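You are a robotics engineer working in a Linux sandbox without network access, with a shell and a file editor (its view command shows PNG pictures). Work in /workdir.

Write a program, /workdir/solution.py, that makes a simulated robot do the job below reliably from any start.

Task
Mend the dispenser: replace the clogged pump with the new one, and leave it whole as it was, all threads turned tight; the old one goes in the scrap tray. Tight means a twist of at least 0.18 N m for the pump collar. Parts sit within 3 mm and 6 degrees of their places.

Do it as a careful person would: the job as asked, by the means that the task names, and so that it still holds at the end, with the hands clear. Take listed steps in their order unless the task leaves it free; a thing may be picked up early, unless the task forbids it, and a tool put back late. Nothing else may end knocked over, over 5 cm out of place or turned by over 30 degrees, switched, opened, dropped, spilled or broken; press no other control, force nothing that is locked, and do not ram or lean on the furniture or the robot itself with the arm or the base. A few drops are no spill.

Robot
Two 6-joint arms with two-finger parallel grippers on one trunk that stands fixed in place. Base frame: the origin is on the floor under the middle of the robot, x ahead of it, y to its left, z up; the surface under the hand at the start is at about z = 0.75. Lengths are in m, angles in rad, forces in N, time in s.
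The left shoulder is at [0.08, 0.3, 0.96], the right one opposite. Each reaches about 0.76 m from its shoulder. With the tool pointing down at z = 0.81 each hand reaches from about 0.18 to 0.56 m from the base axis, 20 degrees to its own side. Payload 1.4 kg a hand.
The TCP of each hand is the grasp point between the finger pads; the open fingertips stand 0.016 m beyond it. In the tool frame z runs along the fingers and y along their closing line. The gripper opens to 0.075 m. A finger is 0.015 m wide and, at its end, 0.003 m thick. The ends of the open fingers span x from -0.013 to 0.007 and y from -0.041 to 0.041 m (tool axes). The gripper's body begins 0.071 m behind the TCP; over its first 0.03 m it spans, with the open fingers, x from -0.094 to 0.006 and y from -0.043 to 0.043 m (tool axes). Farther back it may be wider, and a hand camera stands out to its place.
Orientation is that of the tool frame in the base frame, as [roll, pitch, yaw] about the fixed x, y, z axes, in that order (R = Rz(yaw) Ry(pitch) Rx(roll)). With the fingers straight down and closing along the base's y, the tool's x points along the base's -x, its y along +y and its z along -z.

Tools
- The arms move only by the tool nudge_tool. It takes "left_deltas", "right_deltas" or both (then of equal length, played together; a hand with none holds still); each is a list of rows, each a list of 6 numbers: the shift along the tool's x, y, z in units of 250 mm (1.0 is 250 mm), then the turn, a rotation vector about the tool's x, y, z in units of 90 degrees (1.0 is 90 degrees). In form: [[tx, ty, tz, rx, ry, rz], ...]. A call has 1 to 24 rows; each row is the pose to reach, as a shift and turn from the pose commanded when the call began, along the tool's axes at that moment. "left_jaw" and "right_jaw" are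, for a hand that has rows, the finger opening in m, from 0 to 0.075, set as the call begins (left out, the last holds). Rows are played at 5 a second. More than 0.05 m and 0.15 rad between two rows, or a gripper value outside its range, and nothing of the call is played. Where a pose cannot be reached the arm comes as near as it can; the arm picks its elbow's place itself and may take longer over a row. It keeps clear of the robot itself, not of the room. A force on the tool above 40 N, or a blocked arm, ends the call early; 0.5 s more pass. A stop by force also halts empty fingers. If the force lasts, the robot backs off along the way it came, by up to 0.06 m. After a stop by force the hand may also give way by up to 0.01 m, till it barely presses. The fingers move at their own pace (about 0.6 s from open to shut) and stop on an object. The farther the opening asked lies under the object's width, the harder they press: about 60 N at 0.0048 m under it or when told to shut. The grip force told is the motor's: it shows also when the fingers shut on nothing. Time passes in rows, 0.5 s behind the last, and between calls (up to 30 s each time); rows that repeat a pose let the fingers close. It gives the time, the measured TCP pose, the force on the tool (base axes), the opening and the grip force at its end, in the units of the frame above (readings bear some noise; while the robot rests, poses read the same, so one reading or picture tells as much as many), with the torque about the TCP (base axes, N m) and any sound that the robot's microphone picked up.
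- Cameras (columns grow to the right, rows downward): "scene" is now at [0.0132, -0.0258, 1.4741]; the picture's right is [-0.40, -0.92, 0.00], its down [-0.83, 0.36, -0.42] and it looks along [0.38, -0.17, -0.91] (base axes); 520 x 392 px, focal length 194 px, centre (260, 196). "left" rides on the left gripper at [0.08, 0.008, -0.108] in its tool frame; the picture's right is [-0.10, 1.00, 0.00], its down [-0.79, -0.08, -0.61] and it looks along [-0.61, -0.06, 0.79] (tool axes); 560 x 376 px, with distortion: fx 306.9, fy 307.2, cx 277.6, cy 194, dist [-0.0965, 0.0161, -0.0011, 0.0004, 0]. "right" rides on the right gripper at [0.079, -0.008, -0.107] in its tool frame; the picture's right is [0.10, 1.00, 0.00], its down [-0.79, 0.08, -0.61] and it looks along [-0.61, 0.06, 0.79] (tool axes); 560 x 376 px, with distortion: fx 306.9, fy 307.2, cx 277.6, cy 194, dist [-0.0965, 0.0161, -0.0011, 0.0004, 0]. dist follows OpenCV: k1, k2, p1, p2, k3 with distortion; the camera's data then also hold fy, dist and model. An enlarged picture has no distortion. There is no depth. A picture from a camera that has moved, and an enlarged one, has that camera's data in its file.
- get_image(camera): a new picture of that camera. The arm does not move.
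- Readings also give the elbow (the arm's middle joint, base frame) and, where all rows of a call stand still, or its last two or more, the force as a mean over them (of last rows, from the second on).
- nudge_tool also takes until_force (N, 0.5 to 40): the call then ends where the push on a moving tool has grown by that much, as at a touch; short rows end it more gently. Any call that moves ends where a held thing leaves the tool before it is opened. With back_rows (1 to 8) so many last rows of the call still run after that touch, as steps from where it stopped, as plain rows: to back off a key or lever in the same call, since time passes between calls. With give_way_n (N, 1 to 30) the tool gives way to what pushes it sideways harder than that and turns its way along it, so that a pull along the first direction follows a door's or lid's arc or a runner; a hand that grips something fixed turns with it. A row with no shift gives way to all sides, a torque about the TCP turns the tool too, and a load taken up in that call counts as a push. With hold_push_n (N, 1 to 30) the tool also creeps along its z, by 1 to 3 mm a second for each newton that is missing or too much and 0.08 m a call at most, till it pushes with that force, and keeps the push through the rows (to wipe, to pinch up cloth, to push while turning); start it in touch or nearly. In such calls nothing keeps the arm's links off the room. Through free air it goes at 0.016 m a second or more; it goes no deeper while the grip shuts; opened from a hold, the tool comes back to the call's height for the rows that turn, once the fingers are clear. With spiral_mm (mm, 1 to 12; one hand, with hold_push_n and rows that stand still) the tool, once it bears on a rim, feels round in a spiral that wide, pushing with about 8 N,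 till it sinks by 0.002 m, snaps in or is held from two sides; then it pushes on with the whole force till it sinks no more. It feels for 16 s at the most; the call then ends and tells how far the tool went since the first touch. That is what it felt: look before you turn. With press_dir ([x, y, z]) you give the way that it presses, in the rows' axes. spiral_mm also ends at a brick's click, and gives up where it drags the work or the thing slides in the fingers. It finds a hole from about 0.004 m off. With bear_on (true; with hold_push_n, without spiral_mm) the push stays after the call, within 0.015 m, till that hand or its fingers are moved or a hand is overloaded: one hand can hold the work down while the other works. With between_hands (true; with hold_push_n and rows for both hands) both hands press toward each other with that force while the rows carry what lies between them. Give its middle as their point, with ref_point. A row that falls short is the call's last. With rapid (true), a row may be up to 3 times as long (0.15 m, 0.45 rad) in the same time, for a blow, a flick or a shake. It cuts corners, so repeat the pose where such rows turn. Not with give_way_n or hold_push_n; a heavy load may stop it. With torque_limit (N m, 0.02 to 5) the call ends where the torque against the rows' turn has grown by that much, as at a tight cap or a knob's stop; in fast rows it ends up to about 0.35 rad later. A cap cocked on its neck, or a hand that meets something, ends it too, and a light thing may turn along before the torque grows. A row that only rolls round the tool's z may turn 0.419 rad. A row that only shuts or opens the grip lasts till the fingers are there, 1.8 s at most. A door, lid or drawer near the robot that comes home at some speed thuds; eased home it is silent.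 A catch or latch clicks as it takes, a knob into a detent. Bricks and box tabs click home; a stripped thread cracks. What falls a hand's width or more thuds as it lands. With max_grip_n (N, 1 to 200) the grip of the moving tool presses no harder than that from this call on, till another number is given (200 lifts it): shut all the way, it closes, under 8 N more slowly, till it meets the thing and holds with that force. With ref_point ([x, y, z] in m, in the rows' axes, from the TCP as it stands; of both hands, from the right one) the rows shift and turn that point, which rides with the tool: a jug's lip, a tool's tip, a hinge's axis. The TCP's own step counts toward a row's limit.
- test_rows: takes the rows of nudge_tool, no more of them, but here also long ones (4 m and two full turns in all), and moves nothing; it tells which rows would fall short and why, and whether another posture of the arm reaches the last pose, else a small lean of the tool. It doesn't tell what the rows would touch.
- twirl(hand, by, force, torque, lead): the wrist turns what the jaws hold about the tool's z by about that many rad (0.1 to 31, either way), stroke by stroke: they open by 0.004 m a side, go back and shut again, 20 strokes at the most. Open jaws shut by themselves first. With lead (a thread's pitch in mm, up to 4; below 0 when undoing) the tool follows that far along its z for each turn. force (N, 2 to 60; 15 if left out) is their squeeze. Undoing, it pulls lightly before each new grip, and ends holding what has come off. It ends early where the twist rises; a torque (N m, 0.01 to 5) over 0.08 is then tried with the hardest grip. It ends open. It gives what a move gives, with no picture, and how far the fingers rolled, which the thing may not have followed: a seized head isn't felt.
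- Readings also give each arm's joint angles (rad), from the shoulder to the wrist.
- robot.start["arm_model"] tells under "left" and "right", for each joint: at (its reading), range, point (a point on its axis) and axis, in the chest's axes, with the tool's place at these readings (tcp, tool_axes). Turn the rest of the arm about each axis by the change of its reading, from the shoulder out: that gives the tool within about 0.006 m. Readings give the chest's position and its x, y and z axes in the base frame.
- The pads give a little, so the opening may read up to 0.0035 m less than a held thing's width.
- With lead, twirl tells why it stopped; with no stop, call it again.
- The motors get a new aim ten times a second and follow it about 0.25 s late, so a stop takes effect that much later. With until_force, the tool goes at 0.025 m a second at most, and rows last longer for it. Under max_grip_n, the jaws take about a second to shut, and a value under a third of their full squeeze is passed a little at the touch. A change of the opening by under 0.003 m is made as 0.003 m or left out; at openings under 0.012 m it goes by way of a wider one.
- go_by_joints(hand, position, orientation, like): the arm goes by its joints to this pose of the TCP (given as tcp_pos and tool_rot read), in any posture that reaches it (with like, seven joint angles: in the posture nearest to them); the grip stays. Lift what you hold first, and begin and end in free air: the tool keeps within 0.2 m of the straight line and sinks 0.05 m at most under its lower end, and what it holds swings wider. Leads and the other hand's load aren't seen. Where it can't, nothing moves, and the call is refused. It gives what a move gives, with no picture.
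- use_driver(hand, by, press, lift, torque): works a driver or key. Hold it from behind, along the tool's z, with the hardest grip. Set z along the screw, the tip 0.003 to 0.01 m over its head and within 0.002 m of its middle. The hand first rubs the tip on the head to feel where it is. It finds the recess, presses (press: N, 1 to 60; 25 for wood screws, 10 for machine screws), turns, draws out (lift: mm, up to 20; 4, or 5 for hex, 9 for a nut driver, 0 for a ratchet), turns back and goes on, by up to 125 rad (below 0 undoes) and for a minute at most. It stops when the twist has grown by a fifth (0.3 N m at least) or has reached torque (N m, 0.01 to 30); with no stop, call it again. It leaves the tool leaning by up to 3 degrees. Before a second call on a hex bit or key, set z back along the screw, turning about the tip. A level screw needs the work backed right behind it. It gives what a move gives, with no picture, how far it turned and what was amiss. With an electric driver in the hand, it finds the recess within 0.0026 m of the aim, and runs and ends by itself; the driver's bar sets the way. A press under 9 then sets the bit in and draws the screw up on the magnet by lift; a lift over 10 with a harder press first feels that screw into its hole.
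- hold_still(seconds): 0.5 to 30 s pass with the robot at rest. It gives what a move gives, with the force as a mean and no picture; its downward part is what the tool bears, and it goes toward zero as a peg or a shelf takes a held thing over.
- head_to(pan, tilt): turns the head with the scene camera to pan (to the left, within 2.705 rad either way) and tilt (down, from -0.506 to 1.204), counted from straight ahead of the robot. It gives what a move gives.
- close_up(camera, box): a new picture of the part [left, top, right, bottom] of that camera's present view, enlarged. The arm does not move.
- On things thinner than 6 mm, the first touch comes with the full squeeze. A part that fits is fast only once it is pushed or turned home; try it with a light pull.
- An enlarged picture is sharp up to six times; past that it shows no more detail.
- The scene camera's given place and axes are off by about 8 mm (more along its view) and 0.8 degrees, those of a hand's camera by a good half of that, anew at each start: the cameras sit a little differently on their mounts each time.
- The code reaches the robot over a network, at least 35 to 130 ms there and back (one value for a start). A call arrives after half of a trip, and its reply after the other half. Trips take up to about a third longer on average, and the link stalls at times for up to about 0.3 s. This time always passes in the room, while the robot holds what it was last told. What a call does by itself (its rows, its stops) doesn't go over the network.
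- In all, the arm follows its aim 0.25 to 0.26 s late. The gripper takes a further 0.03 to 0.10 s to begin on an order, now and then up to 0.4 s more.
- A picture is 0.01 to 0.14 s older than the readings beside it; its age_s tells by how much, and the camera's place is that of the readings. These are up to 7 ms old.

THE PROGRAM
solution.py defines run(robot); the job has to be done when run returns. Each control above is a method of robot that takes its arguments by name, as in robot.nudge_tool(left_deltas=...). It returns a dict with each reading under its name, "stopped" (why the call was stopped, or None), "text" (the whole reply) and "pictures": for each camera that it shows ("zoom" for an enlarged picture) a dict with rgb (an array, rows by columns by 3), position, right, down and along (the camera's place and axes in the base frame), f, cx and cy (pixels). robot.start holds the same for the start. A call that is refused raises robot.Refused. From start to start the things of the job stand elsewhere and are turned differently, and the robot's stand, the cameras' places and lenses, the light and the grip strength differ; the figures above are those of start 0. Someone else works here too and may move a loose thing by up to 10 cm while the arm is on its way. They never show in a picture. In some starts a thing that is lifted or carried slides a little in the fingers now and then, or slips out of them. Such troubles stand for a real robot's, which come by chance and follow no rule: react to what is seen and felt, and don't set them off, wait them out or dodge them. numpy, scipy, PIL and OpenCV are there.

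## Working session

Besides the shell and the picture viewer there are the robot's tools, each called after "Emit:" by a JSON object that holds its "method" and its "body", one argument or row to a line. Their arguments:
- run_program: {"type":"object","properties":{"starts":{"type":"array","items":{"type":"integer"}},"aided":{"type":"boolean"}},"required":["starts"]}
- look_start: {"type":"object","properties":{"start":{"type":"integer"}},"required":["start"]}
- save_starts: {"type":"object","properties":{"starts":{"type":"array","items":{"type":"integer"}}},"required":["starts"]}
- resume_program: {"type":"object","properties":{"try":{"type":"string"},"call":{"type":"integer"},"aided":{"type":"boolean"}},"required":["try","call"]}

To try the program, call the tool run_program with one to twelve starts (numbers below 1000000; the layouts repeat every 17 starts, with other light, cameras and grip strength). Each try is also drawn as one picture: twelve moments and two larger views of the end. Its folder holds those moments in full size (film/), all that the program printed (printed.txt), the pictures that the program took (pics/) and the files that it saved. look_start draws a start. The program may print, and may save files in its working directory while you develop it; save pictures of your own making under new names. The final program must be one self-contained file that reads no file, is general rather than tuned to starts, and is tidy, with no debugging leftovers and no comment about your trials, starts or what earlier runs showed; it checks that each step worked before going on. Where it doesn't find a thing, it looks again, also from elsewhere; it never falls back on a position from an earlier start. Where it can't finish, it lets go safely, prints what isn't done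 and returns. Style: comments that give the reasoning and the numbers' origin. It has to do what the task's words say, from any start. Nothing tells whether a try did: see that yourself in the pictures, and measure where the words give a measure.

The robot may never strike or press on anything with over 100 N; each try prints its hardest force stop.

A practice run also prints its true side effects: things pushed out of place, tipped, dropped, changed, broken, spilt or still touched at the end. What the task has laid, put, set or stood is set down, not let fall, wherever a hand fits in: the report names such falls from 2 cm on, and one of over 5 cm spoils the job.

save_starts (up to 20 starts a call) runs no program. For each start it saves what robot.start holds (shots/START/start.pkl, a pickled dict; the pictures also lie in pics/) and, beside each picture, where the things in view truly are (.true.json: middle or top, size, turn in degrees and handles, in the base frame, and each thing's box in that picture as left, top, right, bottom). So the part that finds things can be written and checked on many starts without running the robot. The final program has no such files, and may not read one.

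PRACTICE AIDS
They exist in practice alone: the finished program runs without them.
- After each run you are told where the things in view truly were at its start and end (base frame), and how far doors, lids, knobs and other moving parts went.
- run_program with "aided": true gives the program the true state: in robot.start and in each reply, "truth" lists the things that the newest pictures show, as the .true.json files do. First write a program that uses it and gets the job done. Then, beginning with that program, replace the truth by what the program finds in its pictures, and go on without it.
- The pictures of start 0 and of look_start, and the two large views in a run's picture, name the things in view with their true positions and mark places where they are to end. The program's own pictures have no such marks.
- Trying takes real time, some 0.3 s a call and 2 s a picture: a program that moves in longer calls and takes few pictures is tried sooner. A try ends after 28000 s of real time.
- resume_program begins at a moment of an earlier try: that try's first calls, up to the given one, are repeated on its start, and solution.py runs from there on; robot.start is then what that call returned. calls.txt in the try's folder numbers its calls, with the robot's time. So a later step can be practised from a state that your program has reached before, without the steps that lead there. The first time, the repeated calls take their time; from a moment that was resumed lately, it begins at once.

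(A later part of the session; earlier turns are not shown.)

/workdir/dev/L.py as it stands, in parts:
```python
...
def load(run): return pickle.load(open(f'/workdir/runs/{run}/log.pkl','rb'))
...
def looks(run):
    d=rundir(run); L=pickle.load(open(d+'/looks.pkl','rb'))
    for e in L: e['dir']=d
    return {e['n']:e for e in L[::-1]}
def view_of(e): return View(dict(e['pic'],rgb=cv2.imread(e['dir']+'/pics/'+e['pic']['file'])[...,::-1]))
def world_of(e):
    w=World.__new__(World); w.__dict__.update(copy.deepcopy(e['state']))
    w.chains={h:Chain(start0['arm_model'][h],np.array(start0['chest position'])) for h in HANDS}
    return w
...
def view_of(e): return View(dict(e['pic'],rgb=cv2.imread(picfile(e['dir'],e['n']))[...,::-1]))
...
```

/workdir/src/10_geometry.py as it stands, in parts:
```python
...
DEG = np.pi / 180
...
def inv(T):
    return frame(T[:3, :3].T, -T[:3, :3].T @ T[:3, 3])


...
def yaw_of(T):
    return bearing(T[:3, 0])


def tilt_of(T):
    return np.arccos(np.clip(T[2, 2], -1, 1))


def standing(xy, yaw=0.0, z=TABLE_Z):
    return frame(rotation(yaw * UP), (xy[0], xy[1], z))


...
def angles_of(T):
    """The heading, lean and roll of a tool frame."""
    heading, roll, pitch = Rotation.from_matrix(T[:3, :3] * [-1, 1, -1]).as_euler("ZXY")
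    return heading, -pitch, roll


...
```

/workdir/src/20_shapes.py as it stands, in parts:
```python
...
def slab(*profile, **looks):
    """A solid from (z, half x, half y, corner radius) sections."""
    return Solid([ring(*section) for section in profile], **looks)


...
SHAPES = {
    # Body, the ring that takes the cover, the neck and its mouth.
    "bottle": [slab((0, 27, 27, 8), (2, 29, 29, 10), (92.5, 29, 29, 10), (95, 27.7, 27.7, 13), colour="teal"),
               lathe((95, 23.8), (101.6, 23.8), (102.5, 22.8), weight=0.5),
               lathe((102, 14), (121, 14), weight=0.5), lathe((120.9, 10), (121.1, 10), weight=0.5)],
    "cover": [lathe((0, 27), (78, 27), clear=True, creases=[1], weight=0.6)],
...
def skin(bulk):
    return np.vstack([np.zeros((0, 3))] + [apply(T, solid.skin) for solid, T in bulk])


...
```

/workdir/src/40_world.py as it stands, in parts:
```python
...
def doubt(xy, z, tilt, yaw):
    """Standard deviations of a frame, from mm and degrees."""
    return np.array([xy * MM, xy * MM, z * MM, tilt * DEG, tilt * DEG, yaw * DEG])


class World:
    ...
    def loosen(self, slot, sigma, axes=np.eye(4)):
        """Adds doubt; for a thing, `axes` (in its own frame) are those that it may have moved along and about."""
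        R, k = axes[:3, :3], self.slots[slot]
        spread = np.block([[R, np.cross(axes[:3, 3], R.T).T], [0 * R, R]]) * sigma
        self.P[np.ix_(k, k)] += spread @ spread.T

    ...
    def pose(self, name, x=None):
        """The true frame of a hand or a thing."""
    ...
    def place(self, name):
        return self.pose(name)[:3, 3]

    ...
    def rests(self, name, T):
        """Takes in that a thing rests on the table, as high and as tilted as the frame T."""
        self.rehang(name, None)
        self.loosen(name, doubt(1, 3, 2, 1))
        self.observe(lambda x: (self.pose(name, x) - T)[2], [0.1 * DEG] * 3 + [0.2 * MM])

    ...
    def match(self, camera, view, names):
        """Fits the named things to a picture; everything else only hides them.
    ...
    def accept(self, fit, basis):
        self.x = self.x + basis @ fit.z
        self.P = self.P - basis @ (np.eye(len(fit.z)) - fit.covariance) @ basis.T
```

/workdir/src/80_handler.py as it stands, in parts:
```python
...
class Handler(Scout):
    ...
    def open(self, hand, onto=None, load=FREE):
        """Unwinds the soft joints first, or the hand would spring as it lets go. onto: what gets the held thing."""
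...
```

```bash
cd /workdir; cat src/30_vision*; cat dev/dbg.py dev/wrap.py; cat dev/L.py
```

```text
# ------------------------------------------------------------------ vision
# Things are found by laying their outlines on the edges in a picture.

def soft(x):
    return 1 / (1 + np.exp(-np.clip(x, -30, 30)))


def likeness(colour, rgb):
    """0 to 1. Ratios of channels are used as they hold in light and in shadow."""
    r, g, b = np.moveaxis(rgb + 4.0, -1, 0)
    rg, gb = np.log(r / g), np.log(g / b)
    if colour == "teal":  # in its own shadow it is lit by the table, and takes on some of that colour
        dark = soft((45 - r) / 6)
        return (soft((0.24 + 0.07 * dark - np.abs(gb - rg - 0.48 - 0.07 * dark)) / 0.04)
                * soft((0.62 + 0.3 * dark - gb) / 0.06) * soft((0.24 - rg) / 0.04))
    if colour == "green":
        return soft((-rg - 0.15) / 0.06) * soft((gb - 0.4) / 0.06)
    if colour == "red":
        return soft((rg - 0.55) / 0.08) * soft((0.55 - gb) / 0.08)
    if colour == "wood":
        return soft((rg - 0.1) / 0.04) * soft((0.8 - rg) / 0.05) * soft((gb - 0.65) / 0.08)
    return soft((85 - r) / 10) * soft((0.6 - gb) / 0.1)  # black


class View:
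    """A picture without distortion, and the camera frame that was told with it."""

    def __init__(self, picture):
        rgb = np.ascontiguousarray(picture["rgb"])
        self.f = picture["f"]
        self.centre = np.array([picture["cx"], picture["cy"]]) - 0.5  # told from the pixel's corner
        self.size = np.array(rgb.shape[1::-1])
        if "dist" in picture:
            matrix = lambda fy: np.array([[self.f, 0, self.centre[0]], [0, fy, self.centre[1]], [0, 0, 1]])
            maps = cv2.initUndistortRectifyMap(matrix(picture["fy"]), np.array(picture["dist"], float), None,
                                               matrix(self.f), rgb.shape[1::-1], cv2.CV_32FC1)
            rgb = cv2.remap(rgb, *maps, cv2.INTER_CUBIC, borderMode=cv2.BORDER_REPLICATE)
        self.rgb = rgb
        self.smooth = cv2.GaussianBlur(rgb.astype(np.float32), (0, 0), 0.7)
        self.told = frame(square_up(np.c_[picture["right"], picture["down"], picture["along"]]), picture["position"])
        self.half = cv2.GaussianBlur(cv2.resize(rgb, None, fx=0.5, fy=0.5, interpolation=cv2.INTER_AREA)
                                     .astype(np.float32), (0, 0), 0.6)
        self.slopes = [cv2.Sobel(self.half, -1, *d) / 8 / (self.half.mean(2, keepdims=True) + 25)
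                       for d in ((1, 0), (0, 1))]
        self.maps = {}

    def pixels(self, points):
        return self.centre + self.f * points[..., :2] / np.maximum(points[..., 2:], 1e-3)

    def holds(self, pixels, margin=2):
        return ((pixels >= margin) & (pixels < self.size - 1 - margin)).all(-1)

    def colours(self, pixels):
        pixels = pixels.astype(np.float32)
        return cv2.remap(self.smooth, pixels[..., 0], pixels[..., 1], cv2.INTER_LINEAR,
                         borderMode=cv2.BORDER_REPLICATE)

    def edge_map(self, colour, way):
        """At half size: how well an edge with its outward normal at way * 22.5 degrees suits each pixel."""
        way = way if colour else way % 8
        if (colour, way) not in self.maps:
            (gx, gy), (c, s, _) = self.slopes, toward(way * np.pi / 8)
            edge = np.maximum(norm(c * gx + s * gy) - 1.2 * norm(c * gy - s * gx), 0)
            edge = edge / (edge + 0.05)
            if colour:
                if colour not in self.maps:
                    self.maps[colour] = likeness(colour, self.half).astype(np.float32)
                beside = lambda k: cv2.warpAffine(self.maps[colour], np.float32([[1, 0, -k * c], [0, 1, -k * s]]),
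                                                  edge.shape[::-1], borderMode=cv2.BORDER_REPLICATE)
                edge = 1.5 * edge * (0.15 + 0.85 * beside(-1.5)) * (1 - 0.7 * beside(1.5))
            edge = cv2.GaussianBlur(cv2.dilate(edge.astype(np.float32), np.ones((2, 2), np.uint8)), (0, 0), 0.7)
            self.maps[colour, way] = edge - 0.6 * cv2.blur(edge, (13, 13))  # clutter counts for less
        return self.maps[colour, way]


def outline(view, solid, T, gap):
    """Points of a solid's outline and creases, `gap` pixels apart: (points, normals, is crease)."""
    corners = apply(T, solid.points)
    found = [(np.zeros((0, 3)), np.zeros((0, 2)), np.zeros(0, bool))]
    if corners[:, 2].min() > 0.01:
        pixels = view.pixels(corners)
        hull = cv2.convexHull(pixels.astype(np.float32), returnPoints=False)[:, 0]
        for loop in [hull] + solid.loops:
            i, j = loop, np.roll(loop, -1)
            side = pixels[j] - pixels[i]
            length = norm(side) * (loop is hull or ~(np.isin(i, hull) & np.isin(j, hull)))
            run = np.r_[0, np.cumsum(length)]
            at = np.arange(gap / 2, run[-1], max(gap, run[-1] / 400))
            k = np.searchsorted(run, at, side="right") - 1
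            t = (at - run[k]) / length[k]
            t = (t * corners[i[k], 2] / (t * corners[i[k], 2] + (1 - t) * corners[j[k], 2]))[:, None]
            normals = side[k, ::-1] * [1, -1] / length[k, None]
            normals *= np.sign((normals * (pixels[i[k]] - pixels[loop].mean(0))).sum(1))[:, None]
            found.append((solid.points[i[k]] * (1 - t) + solid.points[j[k]] * t, normals,
                          np.full(len(k), loop is not hull)))
    return [np.concatenate(column) for column in zip(*found)]


class Marks:
    """The outline points that can be seen of all things, with the frames (camera axes) as given.

    bodies: {name: solids}; screens: (solid, frame) pairs that only hide."""

    def __init__(self, view, bodies, frames, screens, gap=5, border=2):
        self.view, rows = view, []
        for name, solids in bodies.items():
            for solid in solids:
                points, normals, crease = outline(view, solid, frames[name], gap)
                seen = view.holds(view.pixels(apply(frames[name], points)), border)
                rows += [(name, solid, *row) for row in zip(points[seen], normals[seen], crease[seen])]
        column = lambda k, *shape: np.array([row[k] for row in rows]).reshape(len(rows), *shape)
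        self.owner, self.solid, self.crease = column(0), column(1), column(4).astype(bool)
        self.points, self.normals = column(2, 3), column(3, 2)
        placed, seen = self.placed(frames), np.ones(len(rows), bool)
        hiders = [(solid, frames[name]) for name in bodies for solid in bodies[name] if not solid.clear]
        # An outline must not hide itself, and the hands' shapes are known only to 2 mm.
        for k, (solid, T) in enumerate(hiders + screens):
            margin = -2 * MM if k >= len(hiders) else 0.3 * MM
            seen[seen] = ~solid.hides(inv(T)[:3, 3], apply(inv(T), placed[seen]), margin)
        for key in ("owner", "solid", "crease", "points", "normals"):
            setattr(self, key, getattr(self, key)[seen])
        self.weight = np.array([solid.weight for solid in self.solid])
        self.colour = np.array([None if c else s.colour for s, c in zip(self.solid, self.crease)], object)

    def placed(self, frames):
        placed = np.zeros_like(self.points)
        for name in np.unique(self.owner):
            placed[self.owner == name] = apply(frames[name], self.points[self.owner == name])
        return placed

    def pixels(self, frames):
        return self.view.pixels(self.placed(frames))

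    def edges(self, frames, reach):
        """The likeliest edge along each normal: its pixel, and its strength from 0 to 1."""
        start, normals = self.pixels(frames), self.normals[:, None]
        steps = np.arange(-reach - 4.0, reach + 5)
        line = start[:, None] + steps[:, None] * normals
        rgb = np.mean([self.view.colours(line + k * normals[..., ::-1] * [-1, 1]) for k in (-1.5, 0, 1.5)], 0)
        slope = norm(rgb[:, 4:-2] - rgb[:, 2:-4])
        score = slope / (slope + 0.1 * (rgb[:, 3:-3].mean(2) + 25))
        for colour in set(self.colour) - {None}:
            like = likeness(colour, rgb[self.colour == colour])
            suits = (0.05 + 0.95 * like[:, :-6]) * (1 - 0.6 * like[:, 6:])
            # Colour tells which edge is meant. Close by it counts for less, as a glossy rim turns grey.
            score[self.colour == colour] *= np.maximum(suits, 0.5 if reach <= 3 else 0)
        peak = np.pad((slope[:, 1:-1] >= slope[:, :-2]) & (slope[:, 1:-1] > slope[:, 2:]), ((0, 0), (1, 1)))
        score, steps = score * peak * self.view.holds(line[:, 3:-3]), steps[3:-3]
        k = np.clip((score * np.exp(-0.5 * (steps / reach) ** 2)).argmax(1), 1, len(steps) - 2)
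        before, at, after = (slope[np.arange(len(k)), k + d] for d in (-1, 0, 1))
        offset = steps[k] + np.clip(0.5 * (before - after) / np.minimum(before - 2 * at + after, -1e-6), -1, 1)
        return start + offset[:, None] * self.normals, score[np.arange(len(k)), k]


def slopes(function, x):
    """A function's value and its Jacobian."""
    value = function(x)
    return value, np.stack([(function(x + 1e-4 * e) - value) / 1e-4 for e in np.eye(len(x))], -1)


class Fit:
    """Lays bodies on a picture's edges.

    scene(z) gives the bodies' frames and the screens, in camera axes; z is
    scaled so that what was known before the picture is 0 +- 1."""

    def __init__(self, view, bodies, scene, z, reaches=(6, 4, 3, 2)):
        self.view, self.z, self.covariance, self.score = view, z, np.eye(len(z)), -np.inf
        self.found, self.share, self.gain = 0.0, dict.fromkeys(bodies, 0.0), dict.fromkeys(bodies, 0.0)
        for reach in reaches:
            frames, screens = scene(z)
            marks = Marks(view, bodies, frames, screens)
            if len(marks.points) < 8:
                return
            edges, strength = marks.edges(frames, reach)
            miss, J = slopes(lambda z: ((marks.pixels(scene(z)[0]) - edges) * marks.normals).sum(1), z)
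            step = np.zeros(len(z))
            # Ever tighter robust weights let stray edges drop out. Neighbouring
            # points err together, so each counts as good to about two pixels.
            for width in np.maximum(reach / np.array([1, 2, 3, 3, 3]), 0.7):
                weight = strength ** 2 * marks.weight / (1 + ((miss + J @ step) / width) ** 2) ** 2 / (1 + width) ** 2
                information = J.T @ (J * weight[:, None]) + np.eye(len(z))
                step = -np.linalg.solve(information, J.T @ (weight * miss) + z)
            z = z + step
        good = (np.abs(miss + J @ step) < 1.3) & (strength > 0.25)
        self.z, self.covariance, self.marks, self.good = z, np.linalg.inv(information), marks, good
        gains = (good * strength - 0.2) * marks.weight  # chance gives about 0.2 a point
        self.score = gains.sum() - 0.5 * z @ z
        self.found = np.average(good, weights=marks.weight)  # the share of the outlines that lies on edges
        for name in np.unique(marks.owner):
            mine = marks.owner == name
            self.share[name], self.gain[name] = np.average(good[mine], weights=marks.weight[mine]), gains[mine].sum()


def guesses(view, bodies, scene, z, keep=3):
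    """Starts for a Fit: the outlines slid, scaled and turned as far as z's doubt allows."""
    frames, screens = scene(z)
    marks = Marks(view, bodies, frames, screens, gap=6, border=-30)
    if len(marks.points) < 8:
        return []
    start, J = slopes(lambda z: marks.pixels(scene(z)[0]), z)
    middle = start.mean(0)
    arms = start - middle
    reach = int(np.clip(1.6 * norm(J.mean(0)).max(), 2, 90))  # 3.2 sigma, in half-size pixels
    size = np.sqrt((arms ** 2).sum(1).mean())
    ranges = []
    for field in (arms, arms[:, ::-1] * [-1, 1]):  # growing, turning; steps move the outline by 3 pixels
        sigma = norm(np.einsum("ni,nik->k", field, J)) / (arms ** 2).sum()
        n = min(int(2.5 * sigma * size / 3 + 0.5), 3)
        ranges.append(np.arange(-n, n + 1) * max(3 / size, 2.5 * sigma / 3.5))
    pad, padded, maps = 3 * reach + 40, {}, []
    for colour, normal in zip(marks.colour, marks.normals):
        key = colour, int(round(bearing(normal) / (np.pi / 8))) % 16
        if key not in padded:
            padded[key] = np.pad(view.edge_map(*key), pad)
        maps.append(padded[key])
    peaks = []
    for grow in ranges[0]:
        for turn in ranges[1]:
            moved = start + grow * arms + turn * arms[:, ::-1] * [-1, 1]
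            votes = np.zeros((2 * reach + 1, 2 * reach + 1), np.float32)
            for edge, weight, (i, j) in zip(maps, marks.weight, np.round(moved / 2 + 0.25).astype(int) + pad):
                patch = edge[max(j - reach, 0):j + reach + 1, max(i - reach, 0):i + reach + 1]
                if patch.shape == votes.shape:
                    votes += weight * patch
            for _ in range(2):
                j, i = np.unravel_index(votes.argmax(), votes.shape)
                peaks.append((votes[j, i], moved + 2 * np.array([i - reach, j - reach])))
                votes[max(j - 3, 0):j + 4, max(i - 3, 0):i + 4] = -np.inf
    goals, starts = [], []
    for _, goal in sorted(peaks, key=lambda peak: -peak[0]):
        if len(goals) < keep and all(norm(goal - other).mean() > 6 for other in goals):
            goals.append(goal)
            guess, weight = z, 2 / len(goal)
            for _ in range(2):
                miss, J = slopes(lambda z: (marks.pixels(scene(z)[0]) - goal).ravel(), guess)
                guess = guess - np.linalg.solve(weight * J.T @ J + np.eye(len(z)), weight * J.T @ miss + guess)
            starts.append(guess)
    return starts


def best_fit(view, bodies, scene, n):
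    zero = np.zeros(n)
    fits = [Fit(view, bodies, scene, z) for z in [zero] + guesses(view, bodies, scene, zero)]
    return max(fits, key=lambda fit: fit.score)


def nozzle_turn(view, T):
    """How far a head at T (camera axes) is to be turned to have its nozzle where the picture has it, or None.

    From some sides the nozzle is black on black, but its top always has the very shade of the head's top."""
    colours = lambda points: view.colours(view.pixels(apply(T, points * MM)))
    own = np.median(colours(lattice([-5, 0, 5], [-5, 0, 5], [22])[:, :, 0]), (0, 1))
    turns = np.arange(-180, 180, 2) * DEG

    def alike(xs, ys):
        points = lattice(xs, ys, [20]).reshape(-1, 3)
        ratios = np.log((colours(np.array([apply(spin(turn), points) for turn in turns])) + 8) / (own + 8))
        shade = ratios.mean(2)
        return np.exp(-(shade / 0.25) ** 2 - (norm(ratios - shade[..., None]) / 0.1) ** 2).mean(1)

    across, along = np.arange(-2, 3), np.arange(-18, -12)
    votes = alike(across, along) * (1 - (2 * alike([-4.5, 4.5], along) + alike(across, [-22])) / 3)
    top, off = votes.max(), wrap(turns - turns[votes.argmax()])
    if top < max(0.35, 2 * votes[np.abs(off) > 30 * DEG].max()):
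        return None
    return turns[votes.argmax()] + np.average(off, weights=np.maximum(votes - top / 2, 0))


def likely_places(view, eye, name):
    """Where on the table a thing of one colour may stand: that colour within its outline, bare wood round it.

    The wood tells the dispenser from its drawings on the leaflet."""
    solid = SHAPES[name][0]
    corners = solid.points[4::8]
    inside = solid.middle + np.vstack([k * (corners - solid.middle) for k in (0.4, 0.8)])
    foot = corners[:4] + np.sign(corners[:4]) * [0.015, 0.015, 0]
    around = np.vstack([foot + t * (np.roll(foot, 1, 0) - foot) for t in (0, 0.25, 0.5, 0.75)])
    places = lattice(np.arange(0.2, 0.72, 0.007), np.arange(-0.65, 0.65, 0.007), [TABLE_Z]).reshape(-1, 3)
    looks = {colour: likeness(colour, view.smooth).astype(np.float32) for colour in (solid.colour, "wood")}

    def share(colour, points):
        pixels = view.pixels(apply(inv(eye), places[:, None] + points)).astype(np.float32)
        return cv2.remap(looks[colour], pixels[..., 0], pixels[..., 1], cv2.INTER_LINEAR).mean(1)

    yaws = np.arange(0, 180, 15) * DEG
    scores = np.array([share(solid.colour, apply(spin(yaw), inside)) * share("wood", apply(spin(yaw), around))
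                       for yaw in yaws])
    least = max(0.1, scores.max() / 2)
    for _ in range(3):
        k, best = np.unravel_index(scores.argmax(), scores.shape)
        if scores[k, best] > least:
            yield standing(places[best], yaws[k])
        scores[:, norm(places - places[best]) < 0.05] = 0

import pickle,copy,sys,traceback
np.set_printoptions(precision=2,suppress=True,linewidth=170)
TN={'bottle':'hand wash dispenser','cover':'dust cover','head':'pump head','collar':'pump collar','old pump':'clogged pump','new pump':'new pump','spares':'green spares tray','scrap':'scrap tray'}
def truth_pose(t): return standing(t['centre'],t['yaw']*DEG,t['foot_top_z'][0])
def drawfit(view,fit,text='',sc=1):
    im=cv2.resize(view.rgb,None,fx=sc,fy=sc,interpolation=cv2.INTER_CUBIC)
    if hasattr(fit,'marks'):
        for u,g in zip(fit.where,fit.good): cv2.circle(im,tuple(int(round(v)) for v in (u+.5)*sc-.5),1,(0,255,0) if g else (255,0,255),-1)
    cv2.putText(im,text,(3,im.shape[0]-6),0,0.42,(255,255,0),1,cv2.LINE_AA)
    return im
def tile(ims,cols,out='/workdir/m.png'):
    h=max(i.shape[0] for i in ims);w=max(i.shape[1] for i in ims)
    W=np.zeros((h*((len(ims)+cols-1)//cols),w*cols,3),np.uint8)
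    for k,i in enumerate(ims): W[h*(k//cols):h*(k//cols)+i.shape[0],w*(k%cols):w*(k%cols)+i.shape[1]]=i
    cv2.imwrite(out,W[...,::-1])
_Fit_init=Fit.__init__
def _fi(self,view,bodies,scene,z,*a,**k):
    _Fit_init(self,view,bodies,scene,z,*a,**k)
    if hasattr(self,'marks'): self.where=self.marks.pixels(scene(self.z)[0])
Fit.__init__=_fi
def shares(fit): return ' '.join('%s %.2f/%d'%(n,fit.share[n],fit.gain[n]) for n in fit.share)
class Log:
    """dev only: logs every call, and world + picture at each match."""
    lines=[]; looks=[]; calls=[]; truth={}; n=0; pic=None; tag=''
    @classmethod
    def say(c,*a):
        c.lines.append(' '.join(str(x) for x in a)); open('log.txt','w').write('\n'.join(c.lines)+'\n')
    @classmethod
    def save(c): pickle.dump(c.states,open('states.pkl','wb')); pickle.dump(c.looks,open('looks.pkl','wb')); pickle.dump(c.calls,open('calls.pkl','wb'))
def extra(r): return ' | '.join(l for l in r['text'].split('\n') if l.strip() and not any(l.startswith(k) for k in('t:','left_','right_','chest','head pan','left joints','right joints','truth')))[:400]
if 'Rig' in globals():
    _call=Rig.call
    def _c(self,name,**kw):
        r=_call(self,name,**kw); Log.n+=1
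        Log.calls.append((name,kw,{a:b for a,b in r.items() if a not in('pictures','arm_model')}))
        if r.get('truth'):
            for t in r['truth']: Log.truth[t['name']]=dict(t,n=Log.n)
        for k,p in (r.get('pictures') or {}).items():
            Log.pic=dict({a:b for a,b in p.items() if a!='rgb'},file='%03d_%s.png'%(Log.n,k))
        if name not in('get_image','close_up'):
            h=kw.get('hand') or ('right' if 'right_deltas' in kw else 'left')
            o={k:(np.round(v,3).tolist() if not isinstance(v,(str,bool)) else v) for k,v in kw.items() if 'deltas' not in k and k!='hand'}
            d=kw.get(h+'_deltas')
            if h+'_tcp_pos' in r:
                Log.say(' #%d t%.0f %s %s'%(Log.n,r['t'],name[:5],h[0]),'' if d is None else '%dx%s'%(len(d),np.round(np.array(d[-1])*[250,250,250,90,90,90],1).tolist()),o or '','p',np.round(self.world.place(h)*1e3,1).tolist(),'F',r[h+'_contact_force'],'Mz',r[h+'_moment'][2],'w %.1f g %.0f'%(r[h+'_width']*1e3,r[h+'_grip_force']),extra(r))
        return r
    Rig.call=_c
    _match=World.match
    def _m(self,camera,view,names,*a,**k):
        st={k_:copy.deepcopy(v) for k_,v in self.__dict__.items() if k_ not in('chains','readings')}
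        st['readings']={a_:b for a_,b in self.readings.items() if a_ not in('pictures','truth','arm_model','text')}
        if Log.pic and sum(e['n']==Log.n for e in Log.looks[-8:])<6: Log.looks.append(dict(n=Log.n,tag=Log.tag,camera=camera,names=list(names),pic=Log.pic,state=st,truth=dict(Log.truth)))
        fit,basis=_match(self,camera,view,names,*a,**k)
        if Log.pic: Log.say(' #%d look %s x%.1f z2 %.0f'%(Log.n,camera,view.f/307,fit.z@fit.z),shares(fit))
        return fit,basis
    World.match=_m
def tell(rig,*names):
    for n in names:
        t=Log.truth.get(TN[n]); s='    = %s'%n
        if n in rig.world.things:
            T=rig.world.pose(n); s+=' est %s yaw %.0f tilt %.1f'%(np.round(T[:3,3]*1e3,1).tolist(),yaw_of(T)/DEG,tilt_of(T)/DEG)
        if t: s+=' TRUE(#%d) %s z %s yaw %s tilt %s'%(t['n'],t['centre'],t['foot_top_z'],t['yaw'],t['tilt'])
        Log.say(s)

def state_of(m):
    w={k:v for k,v in m.world.__dict__.items() if k not in('chains','readings')}
    w['chains']={h:c.__dict__ for h,c in m.world.chains.items()}
    w['readings']={a:b for a,b in m.world.readings.items() if a not in('pictures','truth','arm_model','text')}
    own={k:v for k,v in m.__dict__.items() if k not in('robot','world','space','lenses','rise','survey')}
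    return dict(world=w,own=own,maps=(m.space.to_edge.astype(np.float16),m.space.to_clutter.astype(np.float16)),lenses={c:(v.f,v.centre,v.size) for c,v in m.lenses.items()},n=Log.n)
def restore(robot,S):
    m=Mender.__new__(Mender); m.robot=robot; m.__dict__.update(S['own']); w=m.world=World.__new__(World); w.__dict__.update(S['world']); w.chains={}
    for h,d in S['world']['chains'].items(): w.chains[h]=Chain.__new__(Chain); w.chains[h].__dict__.update(d)
    m.space=Space(w); m.space.to_edge,m.space.to_clutter=[a.astype(float) for a in S['maps']]; m.lenses={}
    for c,(f,ce,si) in S['lenses'].items(): v=m.lenses[c]=View.__new__(View); v.f,v.centre,v.size=f,ce,si
    Log.base=S['n']+S.get('base',0)
    return m
Log.states={}; Log.base=0; Log.depth=0
def _step(name):
    f=getattr(Mender,name)
    def g(self,*a,**k):
        if name=='steady' and self.steadied or name=='release' and not self.steadied: return f(self,*a,**k)
        label=name+' '+' '.join(x for x in a if isinstance(x,str))
        Log.say('>>',label,'@%d'%Log.n,'t%.0f'%self.world.readings.get('t',0)); Log.states.setdefault(Log.n,pickle.dumps(dict(state_of(self),base=Log.base)))
        if name=='withdraw': Log.say('!! TROUBLE',sys.exc_info()[1],[(t.name,t.lineno) for t in traceback.extract_tb(sys.exc_info()[2])if t.name not in('g','_c')][2:])
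        r=f(self,*a,**k)
        if name in('survey',): tell(self,'bottle','spares','scrap')
        if name in('carry_bottle','steady'): tell(self,'bottle')
        if name in('check_seat','take_off','repark'): tell(self,a[0])
        if name=='locate': tell(self,a[2])
        if name=='find_nozzle': tell(self,'head','bottle')
        return r
    setattr(Mender,name,g)
if 'Mender' in globals():
    for _n in('survey','carry_bottle','steady','take_off','park','scrap_old_pump','put_on','screw_on','release','fetch','line_up','withdraw','check_seat','set_down','unscrew','find_nozzle','aim_nozzle','make_room','repark','let_go','locate'):
        if hasattr(Mender,_n): _step(_n)

if 'Mender' in globals():
    _put=World.put
    def _p(self,name,parent,T,sigma):
        if sigma is World.SEATED and name in self.things and self.parent(name)=='bottle' and Log.n: Log.say('SEATED',name,untwist(inv(T)@self.between('bottle',name))*[1e3,1e3,1e3,57,57,57])
        _put(self,name,parent,T,sigma)
    World.put=_p
_run=run
def run(robot):
    try: _run(robot)
    except Exception:
        import traceback; Log.say(traceback.format_exc()); print(traceback.format_exc()[-600:])
    finally: Log.save()
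import sys,pickle,json,glob,time,copy
for f in sorted(glob.glob('/workdir/src/[1-8]*.py')): exec(compile(open(f).read(),f,'exec'))
exec(compile(open('/workdir/dev/dbg.py').read(),'dbg.py','exec'))
def load(run): return pickle.load(open(f'/workdir/runs/{run}/log.pkl','rb'))
def rundir(run): return sorted(glob.glob(f'/workdir/runs/{run}*'))[0]
start0=pickle.load(open('/workdir/shots/0/start.pkl','rb'))
def looks(run):
    d=rundir(run); L=pickle.load(open(d+'/looks.pkl','rb'))
    for e in L: e['dir']=d
    return {e['n']:e for e in L[::-1]}
def view_of(e): return View(dict(e['pic'],rgb=cv2.imread(e['dir']+'/pics/'+e['pic']['file'])[...,::-1]))
def world_of(e):
    w=World.__new__(World); w.__dict__.update(copy.deepcopy(e['state']))
    w.chains={h:Chain(start0['arm_model'][h],np.array(start0['chest position'])) for h in HANDS}
    return w
def calls(run): return pickle.load(open(rundir(run)+'/calls.pkl','rb'))
_files={}
def picfile(d,n):
    if d not in _files:
        C=pickle.load(open(d+'/calls.pkl','rb')); ns=[i+1 for i,c in enumerate(C) if c[0] in('get_image','close_up')]
        F=sorted((f for f in glob.glob(d+'/pics/*.png') if '/000_' not in f),key=lambda f:int(f.split('/')[-1].split('_')[0]))
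        if len(F)!=len(ns): print('pics',len(F),'calls',len(ns))
        _files[d]=dict(zip(ns,F))
    return _files[d][n]
def view_of(e): return View(dict(e['pic'],rgb=cv2.imread(picfile(e['dir'],e['n']))[...,::-1]))
class NoRobot:
    class Refused(Exception): pass
def state(run,n=None,step=None):
    d=rundir(run)
    if step: n=int(__import__('re').search(r'>> %s\s*@(\d+)'%step,open(d+'/log.txt').read())[1])
    Log.say=lambda *a:0
    return restore(NoRobot,pickle.loads(pickle.load(open(d+'/states.pkl','rb'))[n]))
def mapim(s,extra=[]):
    sp=s.space; im=np.zeros(sp.to_edge.shape+(3,),np.uint8); im[sp.to_edge>0]=(150,110,40); im[sp.to_clutter<0]=(255,0,0)
    im=cv2.resize(im,None,fx=2,fy=2,interpolation=cv2.INTER_NEAREST)
    for solid,T in sp.ROBOT+[p for n in s.world.things for p in s.world.bulk(n)]+extra:
        q=(apply(T,solid.points)[:,1::-1]-[-.7,0])/.0025; cv2.polylines(im,[cv2.convexHull(q.astype(np.int32))],True,(255,255,255),1)
    return np.ascontiguousarray(im[280::-1,500:60:-1])
```

```bash
cd /workdir; ls runs | tail -30; cat dev/lg.sh; dev/lg.sh 026_start12 262 290 | cut -c1-170
```

```text
022_start42
022_start43
023_start10
023_start100003
023_start11
023_start12
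023_start13
023_start14
023_start15
023_start16
023_start250017
023_start480121
023_start777001
023_start912345
024_start11
025_start912345
026_start100003
026_start11
026_start12
026_start13
026_start14
026_start480121
026_start51
026_start52
026_start53
026_start54
026_start55
026_start56
027_start11
028_start11
#!/bin/bash
# lg.sh RUN FROM TO [grep -v pattern]: compact log lines of calls FROM..TO
awk -v a=$2 -v b=$3 '{if(match($0,/^ #[0-9]+/)){n=substr($0,3,RLENGTH-2)+0}; if(n>=a&&n<=b)print}' /workdir/runs/$1*/log.txt | grep -Ev "${4:-zzzz}" | sed -e 's/, /,/g; s/\.0,/,/g; s/\.0\]/]/g; s/ nudge / /; s/^ *//' | cut -c1-330
#262 t437 r 2x[-4.1,2.3,13.2,6,-0.5,2.6]  p [340,47.5,912.8] F [-1.1,-1.6,0.1] Mz 0.0 w 23.0 g 0 
#263 look right x1.9 z2 2 bottle 0.51/24 old pump 0.99/87
#263 look right x1.9 z2 0 bottle 0.51/24 old pump 0.99/90
#263 look right x1.9 z2 0 bottle 0.52/24 old pump 1.00/90
#264 t439 r 1x[3,2,2.4,-0.2,0.7,-0.2]  p [341.1,48.8,910.7] F [-0.3,0.1,-1.5] Mz -0.01 w 23.0 g 0 
#265 t440 r 1x[0.6,1.3,1.2,-0.2,-0.1,0.1]  p [340.6,50.2,909.1] F [0.6,-0.9,0.9] Mz 0.01 w 23.0 g 0 
#266 t442 r 6x[-2.9,-0.2,27.9,-0.2,-0.4,0.2]  p [359.6,66.3,899] F [-0.5,0.1,0.5] Mz 0.0 w 23.0 g 0 
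#267 look right x1.5 z2 2 bottle 0.56/24 old pump 0.99/50
#267 look right x1.5 z2 4 bottle 0.67/35 old pump 0.91/45
#268 t444 r 1x[-2.1,-1.6,0.9,-6.1,-0.1,-1.4]  p [362.6,66.3,898.8] F [-1.4,-1,0.4] Mz -0.08 w 23.0 g 0 
#269 t444 r 1x[-1.3,-0.8,-0.6,0.1,-0,-0.2]  p [362.5,66.2,898.9] F [0,0.1,0.1] Mz -0.03 w 23.0 g 0 
#270 t446 r 1x[0,0,0,0,0,0] {'max_grip_n': 15,'right_jaw': 0.0} p [363.2,66.6,900.1] F [-0.1,0.7,-0.2] Mz -0.04 w 8.2 g 12 
#271 t450 r 15x[-101.2,8.1,-47.8,0.2,0.2,-0.4]  p [363.6,65.3,1008.3] F [0.9,-1.7,0] Mz 0.0 w 8.2 g 12 
#272 look right x1.5 z2 2 old pump 0.93/99
#273 t456 r 24x[218.8,-313.6,-254.2,68.2,38.1,87.7]  p [361.9,-369.2,891.1] F [-3.5,0,-1.5] Mz 0.04 w 8.2 g 12 
#274 t459 r 10x[-134.6,-75.9,72,-1.2,22,39.5]  p [353.4,-538.8,833.6] F [0.3,1.5,-0.2] Mz 0.03 w 8.2 g 12 
#275 look right x1.5 z2 0 old pump 0.96/87
#276 look right x1.3 z2 23 scrap 0.57/27
#276 look right x1.3 z2 16 scrap 0.57/27
#276 look right x1.3 z2 10 scrap 0.57/27
#277 t461 r 2x[-3.3,28.2,23,-1.1,1.1,-1.8]  p [372.9,-539.3,797.9] F [-2,3.4,0.7] Mz 0.04 w 8.2 g 12 
#278 look right x1.5 z2 0 old pump 0.93/83
#279 t462 r 1x[-1.5,2.4,0,-0.3,0.5,-0.1]  p [377.6,-543.1,796.8] F [-1.4,1.8,0.4] Mz -0.04 w 8.2 g 12 
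#280 t463 r 1x[2.5,-3,0.1,0.3,0.1,0]  p [374.4,-539.5,794.9] F [0.2,0.1,0.5] Mz -0.01 w 8.2 g 12 
#281 look right x1.2 z2 4 scrap 0.59/29
#281 look right x1.2 z2 1 scrap 0.59/29
#281 look right x1.2 z2 1 scrap 0.59/28
#282 t464 r 2x[-2.2,3,3.5,0.5,-0.3,0]  p [378.1,-543.1,792.8] F [-0.3,1.2,-0.7] Mz 0.02 w 8.2 g 11 
#283 t465 r 2x[1.1,-0.7,4.6,0.8,-0.1,0.1]  p [378.8,-541.2,789] F [0.2,0,-0.4] Mz 0.0 w 8.2 g 12 
#284 t466 r 2x[-0.9,-0.8,4.2,0.1,-0.1,0.2]  p [378.1,-540.5,786.4] F [1.5,-2.7,0.8] Mz 0.01 w 8.2 g 12 
#285 t467 r 2x[-1.4,0.1,3.9,-0.1,-0,0.1]  p [378.4,-539.4,785.3] F [0.8,-0.5,1.5] Mz -0.02 w 8.2 g 12 
#286 t468 r 2x[-2.4,-0,3.6,-0.1,-0.1,0.1]  p [378.1,-539.7,785.1] F [-0.8,0.5,3.6] Mz 0.03 w 8.2 g 12 
>> withdraw  @286 t468
!! TROUBLE the old pump does not rest in the scrap tray [('scrap_old_pump',1829)]
#287 t469 l 1x[1.4,-3.1,-0.2,0.3,-0.1,0.5]  p [260.1,424.2,999.9] F [1.6,1.1,1.6] Mz 0.01 w 47.6 g 0 
#288 t470 r 3x[8.7,-0.7,-28.3,-0.4,0.2,-0.3]  p [376.8,-539.6,799.4] F [0.2,0.2,-1.1] Mz 0.0 w 8.2 g 12 
#289 look right x1.5 z2 0 old pump 0.97/88
#290 t472 r 2x[17.5,-5,-51.3,0.4,0.3,0.2]  p [376,-538.2,854.9] F [3.4,-2.2,-1.6] Mz -0.02 w 8.2 g 12 
```

```bash
cd /workdir/dev; cat show2.py; SC=1 python3 show2.py 3 026_start12:275 026_start12:276 026_start12:281; cat > /tmp/a.py <<'E'
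from L import *
E=looks('026_start12')
for n in (272,275,276,278,281,289):
    w=world_of(E[n]); T=w.pose('scrap'); P=w.pose('old pump')
    print(n,'scrap',T[:3,3]*1e3,yaw_of(T)/DEG,tilt_of(T)/DEG,'pump in scrap',(inv(T)@P)[:3,3]*1e3,'tilt',tilt_of(P)/DEG, 'hand in scrap',(inv(T)@w.pose('right'))[:3,3]*1e3,np.array(angles_of(inv(T)@w.pose('right')))/DEG)
    print('   lowest of pump',w.skin('old pump')[:,2].min()*1e3,'hand',w.skin('right')[:,2].min()*1e3)
E
PYTHONPATH=. python3 /tmp/a.py; grep -n -i "scrap" ../runs/026_start12/printed.txt | head; ls ../runs/026_start12
```

```text
from L import *
# show2.py COLS RUN:n ... : best of all logged hypotheses at those looks
ims=[]
for a in sys.argv[2:]:
    run,n=a.split(':'); d=rundir(run); E=[dict(e,dir=d) for e in pickle.load(open(d+'/looks.pkl','rb')) if e['n']==int(n)]
    if not E: ims.append(cv2.imread(picfile(d,int(n)))[...,::-1].copy()); continue
    v=view_of(E[0]); fits=[world_of(e).match(e['camera'],v,e['names'])[0] for e in E]; fit=max(fits,key=lambda f:f.score)
    print(a,[(round(f.score),round(float(f.found),2)) for f in fits if f.score>-1e9])
    ims.append(drawfit(v,fit,'%s z2 %.0f '%(n,fit.z@fit.z)+shares(fit)))
sc=float(__import__('os').environ.get('SC',.8)); tile([cv2.resize(i,None,fx=sc,fy=sc,interpolation=cv2.INTER_AREA) for i in ims],int(sys.argv[1]))
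026_start12:275 [(88, 0.96)]
026_start12:276 [(16, 0.57), (20, 0.57), (22, 0.57)]
026_start12:281 [(27, 0.59), (29, 0.59), (28, 0.59)]
1:the old pump does not rest in the scrap tray; looking again
2:the old pump does not rest in the scrap tray; looking again
3:the old pump does not rest in the scrap tray; looking again
4:the old pump does not rest in the scrap tray; looking again
5:not done: the new pump is not fitted; the collar is not fitted; the head is not fitted; the cover is not fitted; the old pump was not seen in the scrap tray
calls.pkl
calls.txt
film
film.png
log.txt
looks.pkl
pics
printed.txt
solution.py
states.pklTraceback (most recent call last):
  File "/tmp/a.py", line 1, in <module>
    from L import *
  File "/workdir/dev/L.py", line 2, in <module>
    for f in sorted(glob.glob('/workdir/src/[1-8]*.py')): exec(compile(open(f).read(),f,'exec'))
                                                          ~~~~^^^^^^^^^^^^^^^^^^^^^^^^^^^^^^^^^^
  File "/workdir/src/10_geometry.py", line 4, in <module>
    import cv2
ModuleNotFoundError: No module named 'cv2'
```

```bash
cd /workdir/dev; PYTHONPATH=.:$PYTHONPATH python3 /tmp/a.py
```

```text
272 scrap [ 364.14 -478.88  749.99] 80.35907025789918 0.0004515098604399461 pump in scrap [541.44  89.08 129.22] tilt 0.5045588269373344 hand in scrap [537.64  91.15 258.33] [-35.34  69.93   0.23]
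   lowest of pump 879.1804557546687 hand 951.7984796497748
275 scrap [ 364.19 -478.91  749.99] 80.35852876627713 0.0004505522973964684 pump in scrap [68.13  1.26 64.42] tilt 83.0410111414422 hand in scrap [-59.58   0.56  83.53] [-179.8   -12.35   -0.07]
   lowest of pump 811.4717012675629 hand 816.8189865316218
276 scrap [ 364.2  -478.91  749.99] 80.35838234136193 0.00045039291023476883 pump in scrap [68.24  1.27 64.69] tilt 83.00223504948468 hand in scrap [-59.55   0.62  83.5 ] [-179.79  -12.35   -0.07]
   lowest of pump 811.7386092441318 hand 816.7906110025982
278 scrap [ 383.38 -480.22  750.  ] 82.21127470317406 0.004560341363659889 pump in scrap [69.09  2.19 29.97] tilt 83.24537982082649 hand in scrap [-58.79   2.18  48.19] [179.88 -12.62  -0.38]
   lowest of pump 777.0135102964828 hand 781.4325714775762
281 scrap [ 383.36 -480.22  750.  ] 82.21378928414556 0.004553254502012123 pump in scrap [69.55  0.8  28.22] tilt 83.91372025939414 hand in scrap [-58.57   0.91  44.74] [179.81 -13.42  -0.41]
   lowest of pump 774.7225222573842 hand 777.9562619033254
289 scrap [ 385.88 -480.69  750.  ] 82.4092831799813 0.0034928332740049033 pump in scrap [70.15  0.97 33.04] tilt 84.03788228477771 hand in scrap [-58.     1.19  49.28] [179.76 -13.55  -0.4 ]
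   lowest of pump 779.329566490592 hand 782.4999353898371
```

View /workdir/m.png

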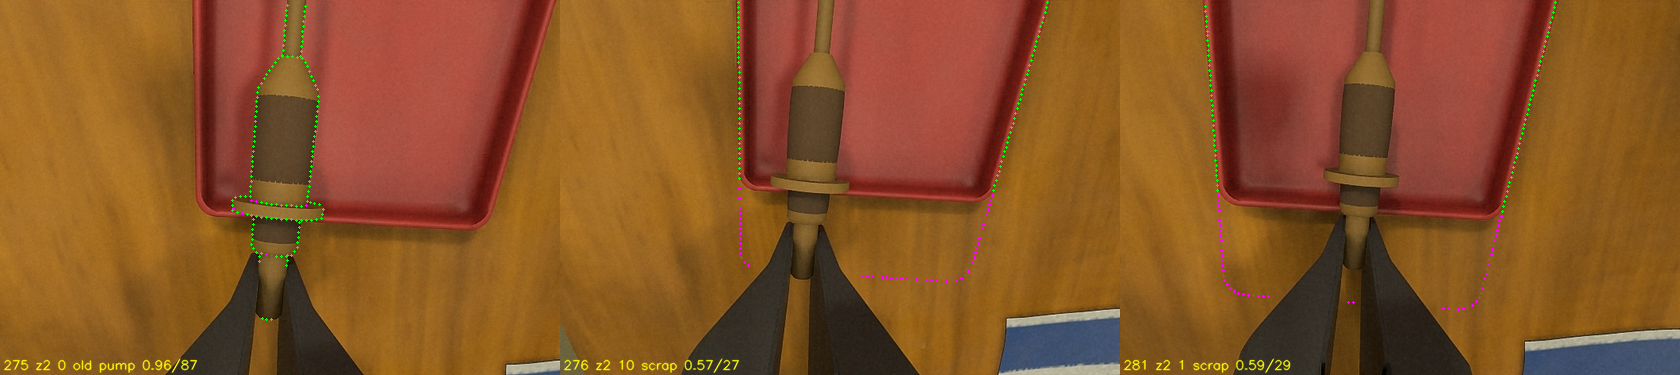

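```bash
cd /workdir/dev; grep -n -E "scrap" ../runs/026_start12/log.txt | cut -c1-150 | awk '!/look/ || !s[$1]++' | head -50; ls ../shots | head -40; python3 -c "
import json,glob
for f in glob.glob('/workdir/shots/12/pics/*scene*.true.json'):
    for t in json.load(open(f)) if isinstance(json.load(open(f)),list) else json.load(open(f)).get('things',[]):
        if 'scrap' in t['name']: print(t)
"
```

```text
7:>> locate scene scrap @7 t9
8: #10 look scene x3.5 z2 2 scrap 0.14/-22
9: #10 look scene x3.5 z2 2 scrap 0.11/-25
10: #10 look scene x3.5 z2 7 scrap 0.77/42
11: #10 look scene x3.5 z2 2 scrap 0.80/48
12: #10 look scene x3.5 z2 6 scrap 0.76/47
13: #10 look scene x3.5 z2 8 scrap 0.71/32
14: #10 look scene x3.5 z2 2 scrap 0.13/-23
15: #10 look scene x3.5 z2 0 scrap 0.10/-26
16: #10 look scene x3.5 z2 14 scrap 0.39/0
17: #10 look scene x3.5 z2 1 scrap 0.34/0
18: #10 look scene x3.5 z2 2 scrap 0.34/0
19: #10 look scene x3.5 z2 0 scrap 0.11/-25
20: #10 look scene x3.4 z2 0 scrap 0.05/-26
21: #10 look scene x3.4 z2 15 scrap 0.33/1
22: #10 look scene x3.4 z2 2 scrap 0.34/6
23: #10 look scene x3.4 z2 3 scrap 0.35/7
24: #10 look scene x3.4 z2 0 scrap 0.06/-22
25: #10 look scene x3.4 z2 0 scrap 0.08/-23
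26:    = scrap est [357.4, -485.0, 750.0] yaw 80 tilt 0.0
69:    = scrap est [357.3, -481.5, 750.0] yaw 80 tilt 0.0
331:>> scrap_old_pump  @253 t418
362: #276 look right x1.3 z2 23 scrap 0.57/27
363: #276 look right x1.3 z2 16 scrap 0.57/27
364: #276 look right x1.3 z2 10 scrap 0.57/27
369: #281 look right x1.2 z2 4 scrap 0.59/29
370: #281 look right x1.2 z2 1 scrap 0.59/29
371: #281 look right x1.2 z2 1 scrap 0.59/28
378:!! TROUBLE the old pump does not rest in the scrap tray [('scrap_old_pump', 1829)]
388: #297 look scene x5.0 z2 7 scrap 0.83/67
396:    = scrap est [383.4, -480.9, 750.0] yaw 82 tilt 0.0
397:>> scrap_old_pump  @302 t478
400: #305 look right x1.3 z2 3 scrap 0.58/27
401: #305 look right x1.3 z2 1 scrap 0.58/28
402: #305 look right x1.3 z2 1 scrap 0.58/28
406: #309 look right x1.2 z2 1 scrap 0.59/29
407: #309 look right x1.2 z2 0 scrap 0.59/29
408: #309 look right x1.2 z2 0 scrap 0.59/29
415:!! TROUBLE the old pump does not rest in the scrap tray [('scrap_old_pump', 1829)]
425: #325 look scene x5.0 z2 0 scrap 0.83/68
433:    = scrap est [385.5, -480.5, 750.0] yaw 82 tilt 0.0
434:>> scrap_old_pump  @330 t504
439: #335 look right x1.3 z2 1 scrap 0.57/26
440: #335 look right x1.3 z2 0 scrap 0.56/26
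441: #335 look right x1.3 z2 7 scrap 0.68/32
445: #339 look right x1.2 z2 1 scrap 0.58/27
446: #339 look right x1.2 z2 0 scrap 0.58/27
447: #339 look right x1.2 z2 0 scrap 0.58/27
454:!! TROUBLE the old pump does not rest in the scrap tray [('scrap_old_pump', 1829)]
464: #355 look scene x5.0 z2 0 scrap 0.84/70
0
1
10
11
12
13
14
15
16
2
3
4
5
6
7
8
9
{'name': 'disp scrap', 'top': [0.377, -0.457, 0.754], 'size': [0.184, 0.114], 'yaw': -99.0}
{'name': 'scrap tray', 'centre': [0.377, -0.457, 0.759], 'size': [0.19, 0.12, 0.018], 'yaw': -99.0, 'tilt': 0, 'foot_top_z': [0.75, 0.768], 'box': [318, 153, 385, 193]}
```

```bash
cd /workdir/dev; SC=1 python3 show2.py 3 026_start12:10 026_start12:297 026_start12:335 
```

```text
026_start12:10 [(-23, 0.15), (-23, 0.15), (35, 0.73), (47, 0.81), (38, 0.76), (27, 0.68)]
026_start12:297 [(64, 0.83)]
026_start12:335 [(27, 0.57), (27, 0.56), (29, 0.68)]
```

View /workdir/m.png

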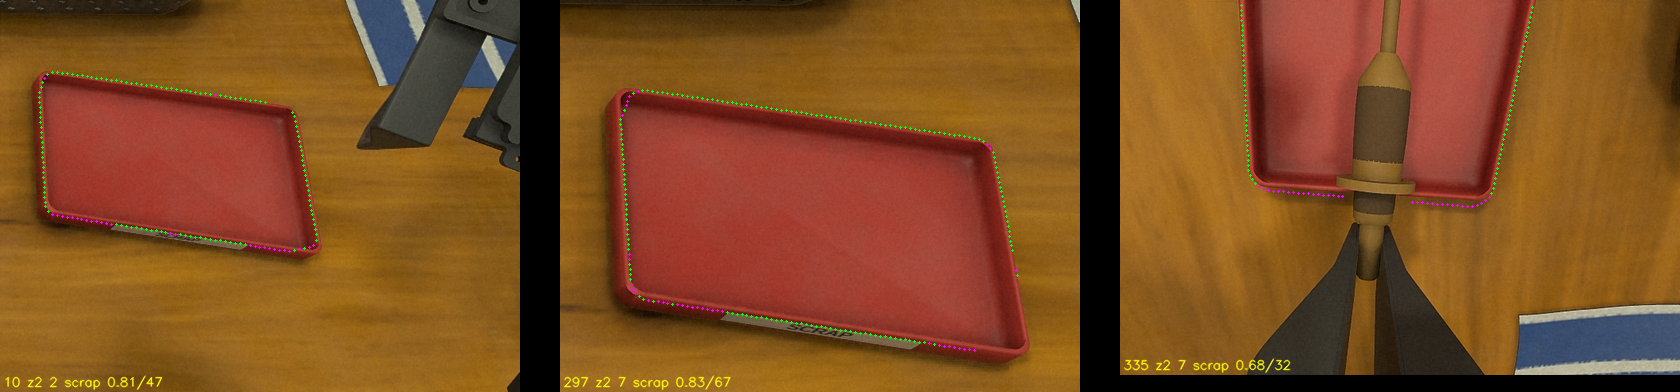

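```bash
cd /workdir/dev; cat > /tmp/a.py <<'E'
from L import *
import json
variants={'plain':SHAPES['scrap'],
 'rim':[slab((0, 91.7, 56.7, 8), (17, 95, 60, 10), (18, 94.5, 59.5, 10), colour="red",creases=[1])],
 'rim2':[slab((0, 91.7, 56.7, 8), (17, 95, 60, 10), (18, 94.5, 59.5, 10), colour="red",creases=[2])]}
for d in sorted(glob.glob('/workdir/runs/026_*')):
    run=d.split('/')[-1]; lay=int(run.split('start')[1])%17
    J=json.load(open(glob.glob(f'/workdir/shots/{lay}/pics/*scene*.true.json')[0])); J=J if isinstance(J,list) else J['things']
    tr=[t for t in J if t['name']=='scrap tray']
    E=[dict(e,dir=d) for e in pickle.load(open(d+'/looks.pkl','rb')) if e['names']==['scrap'] and e['n']<14]
    s=run+' '
    for k,sh in variants.items():
        SHAPES['scrap']=sh; out=[]
        for e in E:
            w=world_of(e); fit,b=w.match('scene',view_of(e),['scrap']); out.append((fit.score,fit,b,w))
        sc,fit,b,w=max(out,key=lambda o:o[0]); w.accept(fit,b); z=w.place('scrap')[2]; w.loosen('scrap',doubt(3,3,0,2)); w.rests('scrap',standing([0,0]))
        s+='| %s %.2f/%d dz %.0f err %s'%(k,fit.found,sc,(z-.75)*1e3,np.round((w.place('scrap')[:2]-tr[0]['centre'][:2])*1e3) if tr else '?')
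    print(s,flush=True)
E
export PP=.:$PYTHONPATH; PYTHONPATH=$PP python3 /tmp/a.py
```

```text
026_start100003 | plain 0.84/54 dz -1 err [21. -3.]| rim 0.89/125 dz 1 err [14.  6.]| rim2 0.91/98 dz 1 err [12.  2.]
026_start11 | plain 0.95/63 dz -1 err [10. -3.]| rim 0.89/123 dz -0 err [12. -4.]| rim2 0.91/127 dz -0 err [11. -3.]
026_start12 | plain 0.81/46 dz -1 err [-20. -27.]| rim 0.80/114 dz 0 err [-20. -21.]| rim2 0.83/85 dz -0 err [-23. -22.]
026_start13 | plain 0.96/68 dz -2 err [ -0. -22.]| rim 0.83/132 dz -1 err [ -1. -20.]| rim2 0.79/84 dz 0 err [ -5. -18.]
026_start14 | plain 0.91/59 dz -3 err [13. -5.]| rim 0.89/125 dz 1 err [12.  3.]| rim2 0.85/115 dz -0 err [6. 3.]
026_start480121 | plain 0.99/68 dz -3 err [ -3. -12.]| rim 0.86/110 dz -1 err [-5. -8.]| rim2 0.84/137 dz 1 err [-13.  -9.]
026_start51 | plain 0.85/63 dz 0 err [14.  1.]| rim 0.89/136 dz 1 err [18. -2.]| rim2 0.96/138 dz 0 err [16.  0.]
026_start52 | plain 0.90/64 dz -1 err [  4. -10.]| rim 0.88/118 dz -0 err [ 5. -9.]| rim2 0.89/129 dz -1 err [ 3. -7.]
026_start53 | plain 0.76/50 dz -3 err [  6. -18.]| rim 0.91/131 dz 1 err [  5. -10.]| rim2 0.95/133 dz 1 err [ 3. -9.]
026_start54 | plain 0.87/58 dz -0 err [ 14. -17.]| rim 0.85/137 dz -0 err [ 11. -11.]| rim2 0.85/94 dz 0 err [ 10. -10.]
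026_start55 | plain 0.81/59 dz 1 err [18. -1.]| rim 0.87/130 dz 2 err [23. -2.]| rim2 0.97/137 dz 2 err [21. -1.]
026_start56 | plain 0.88/55 dz 1 err [11. -3.]| rim 0.89/138 dz -0 err [12. -3.]| rim2 0.93/110 dz -0 err [10. -7.]
```

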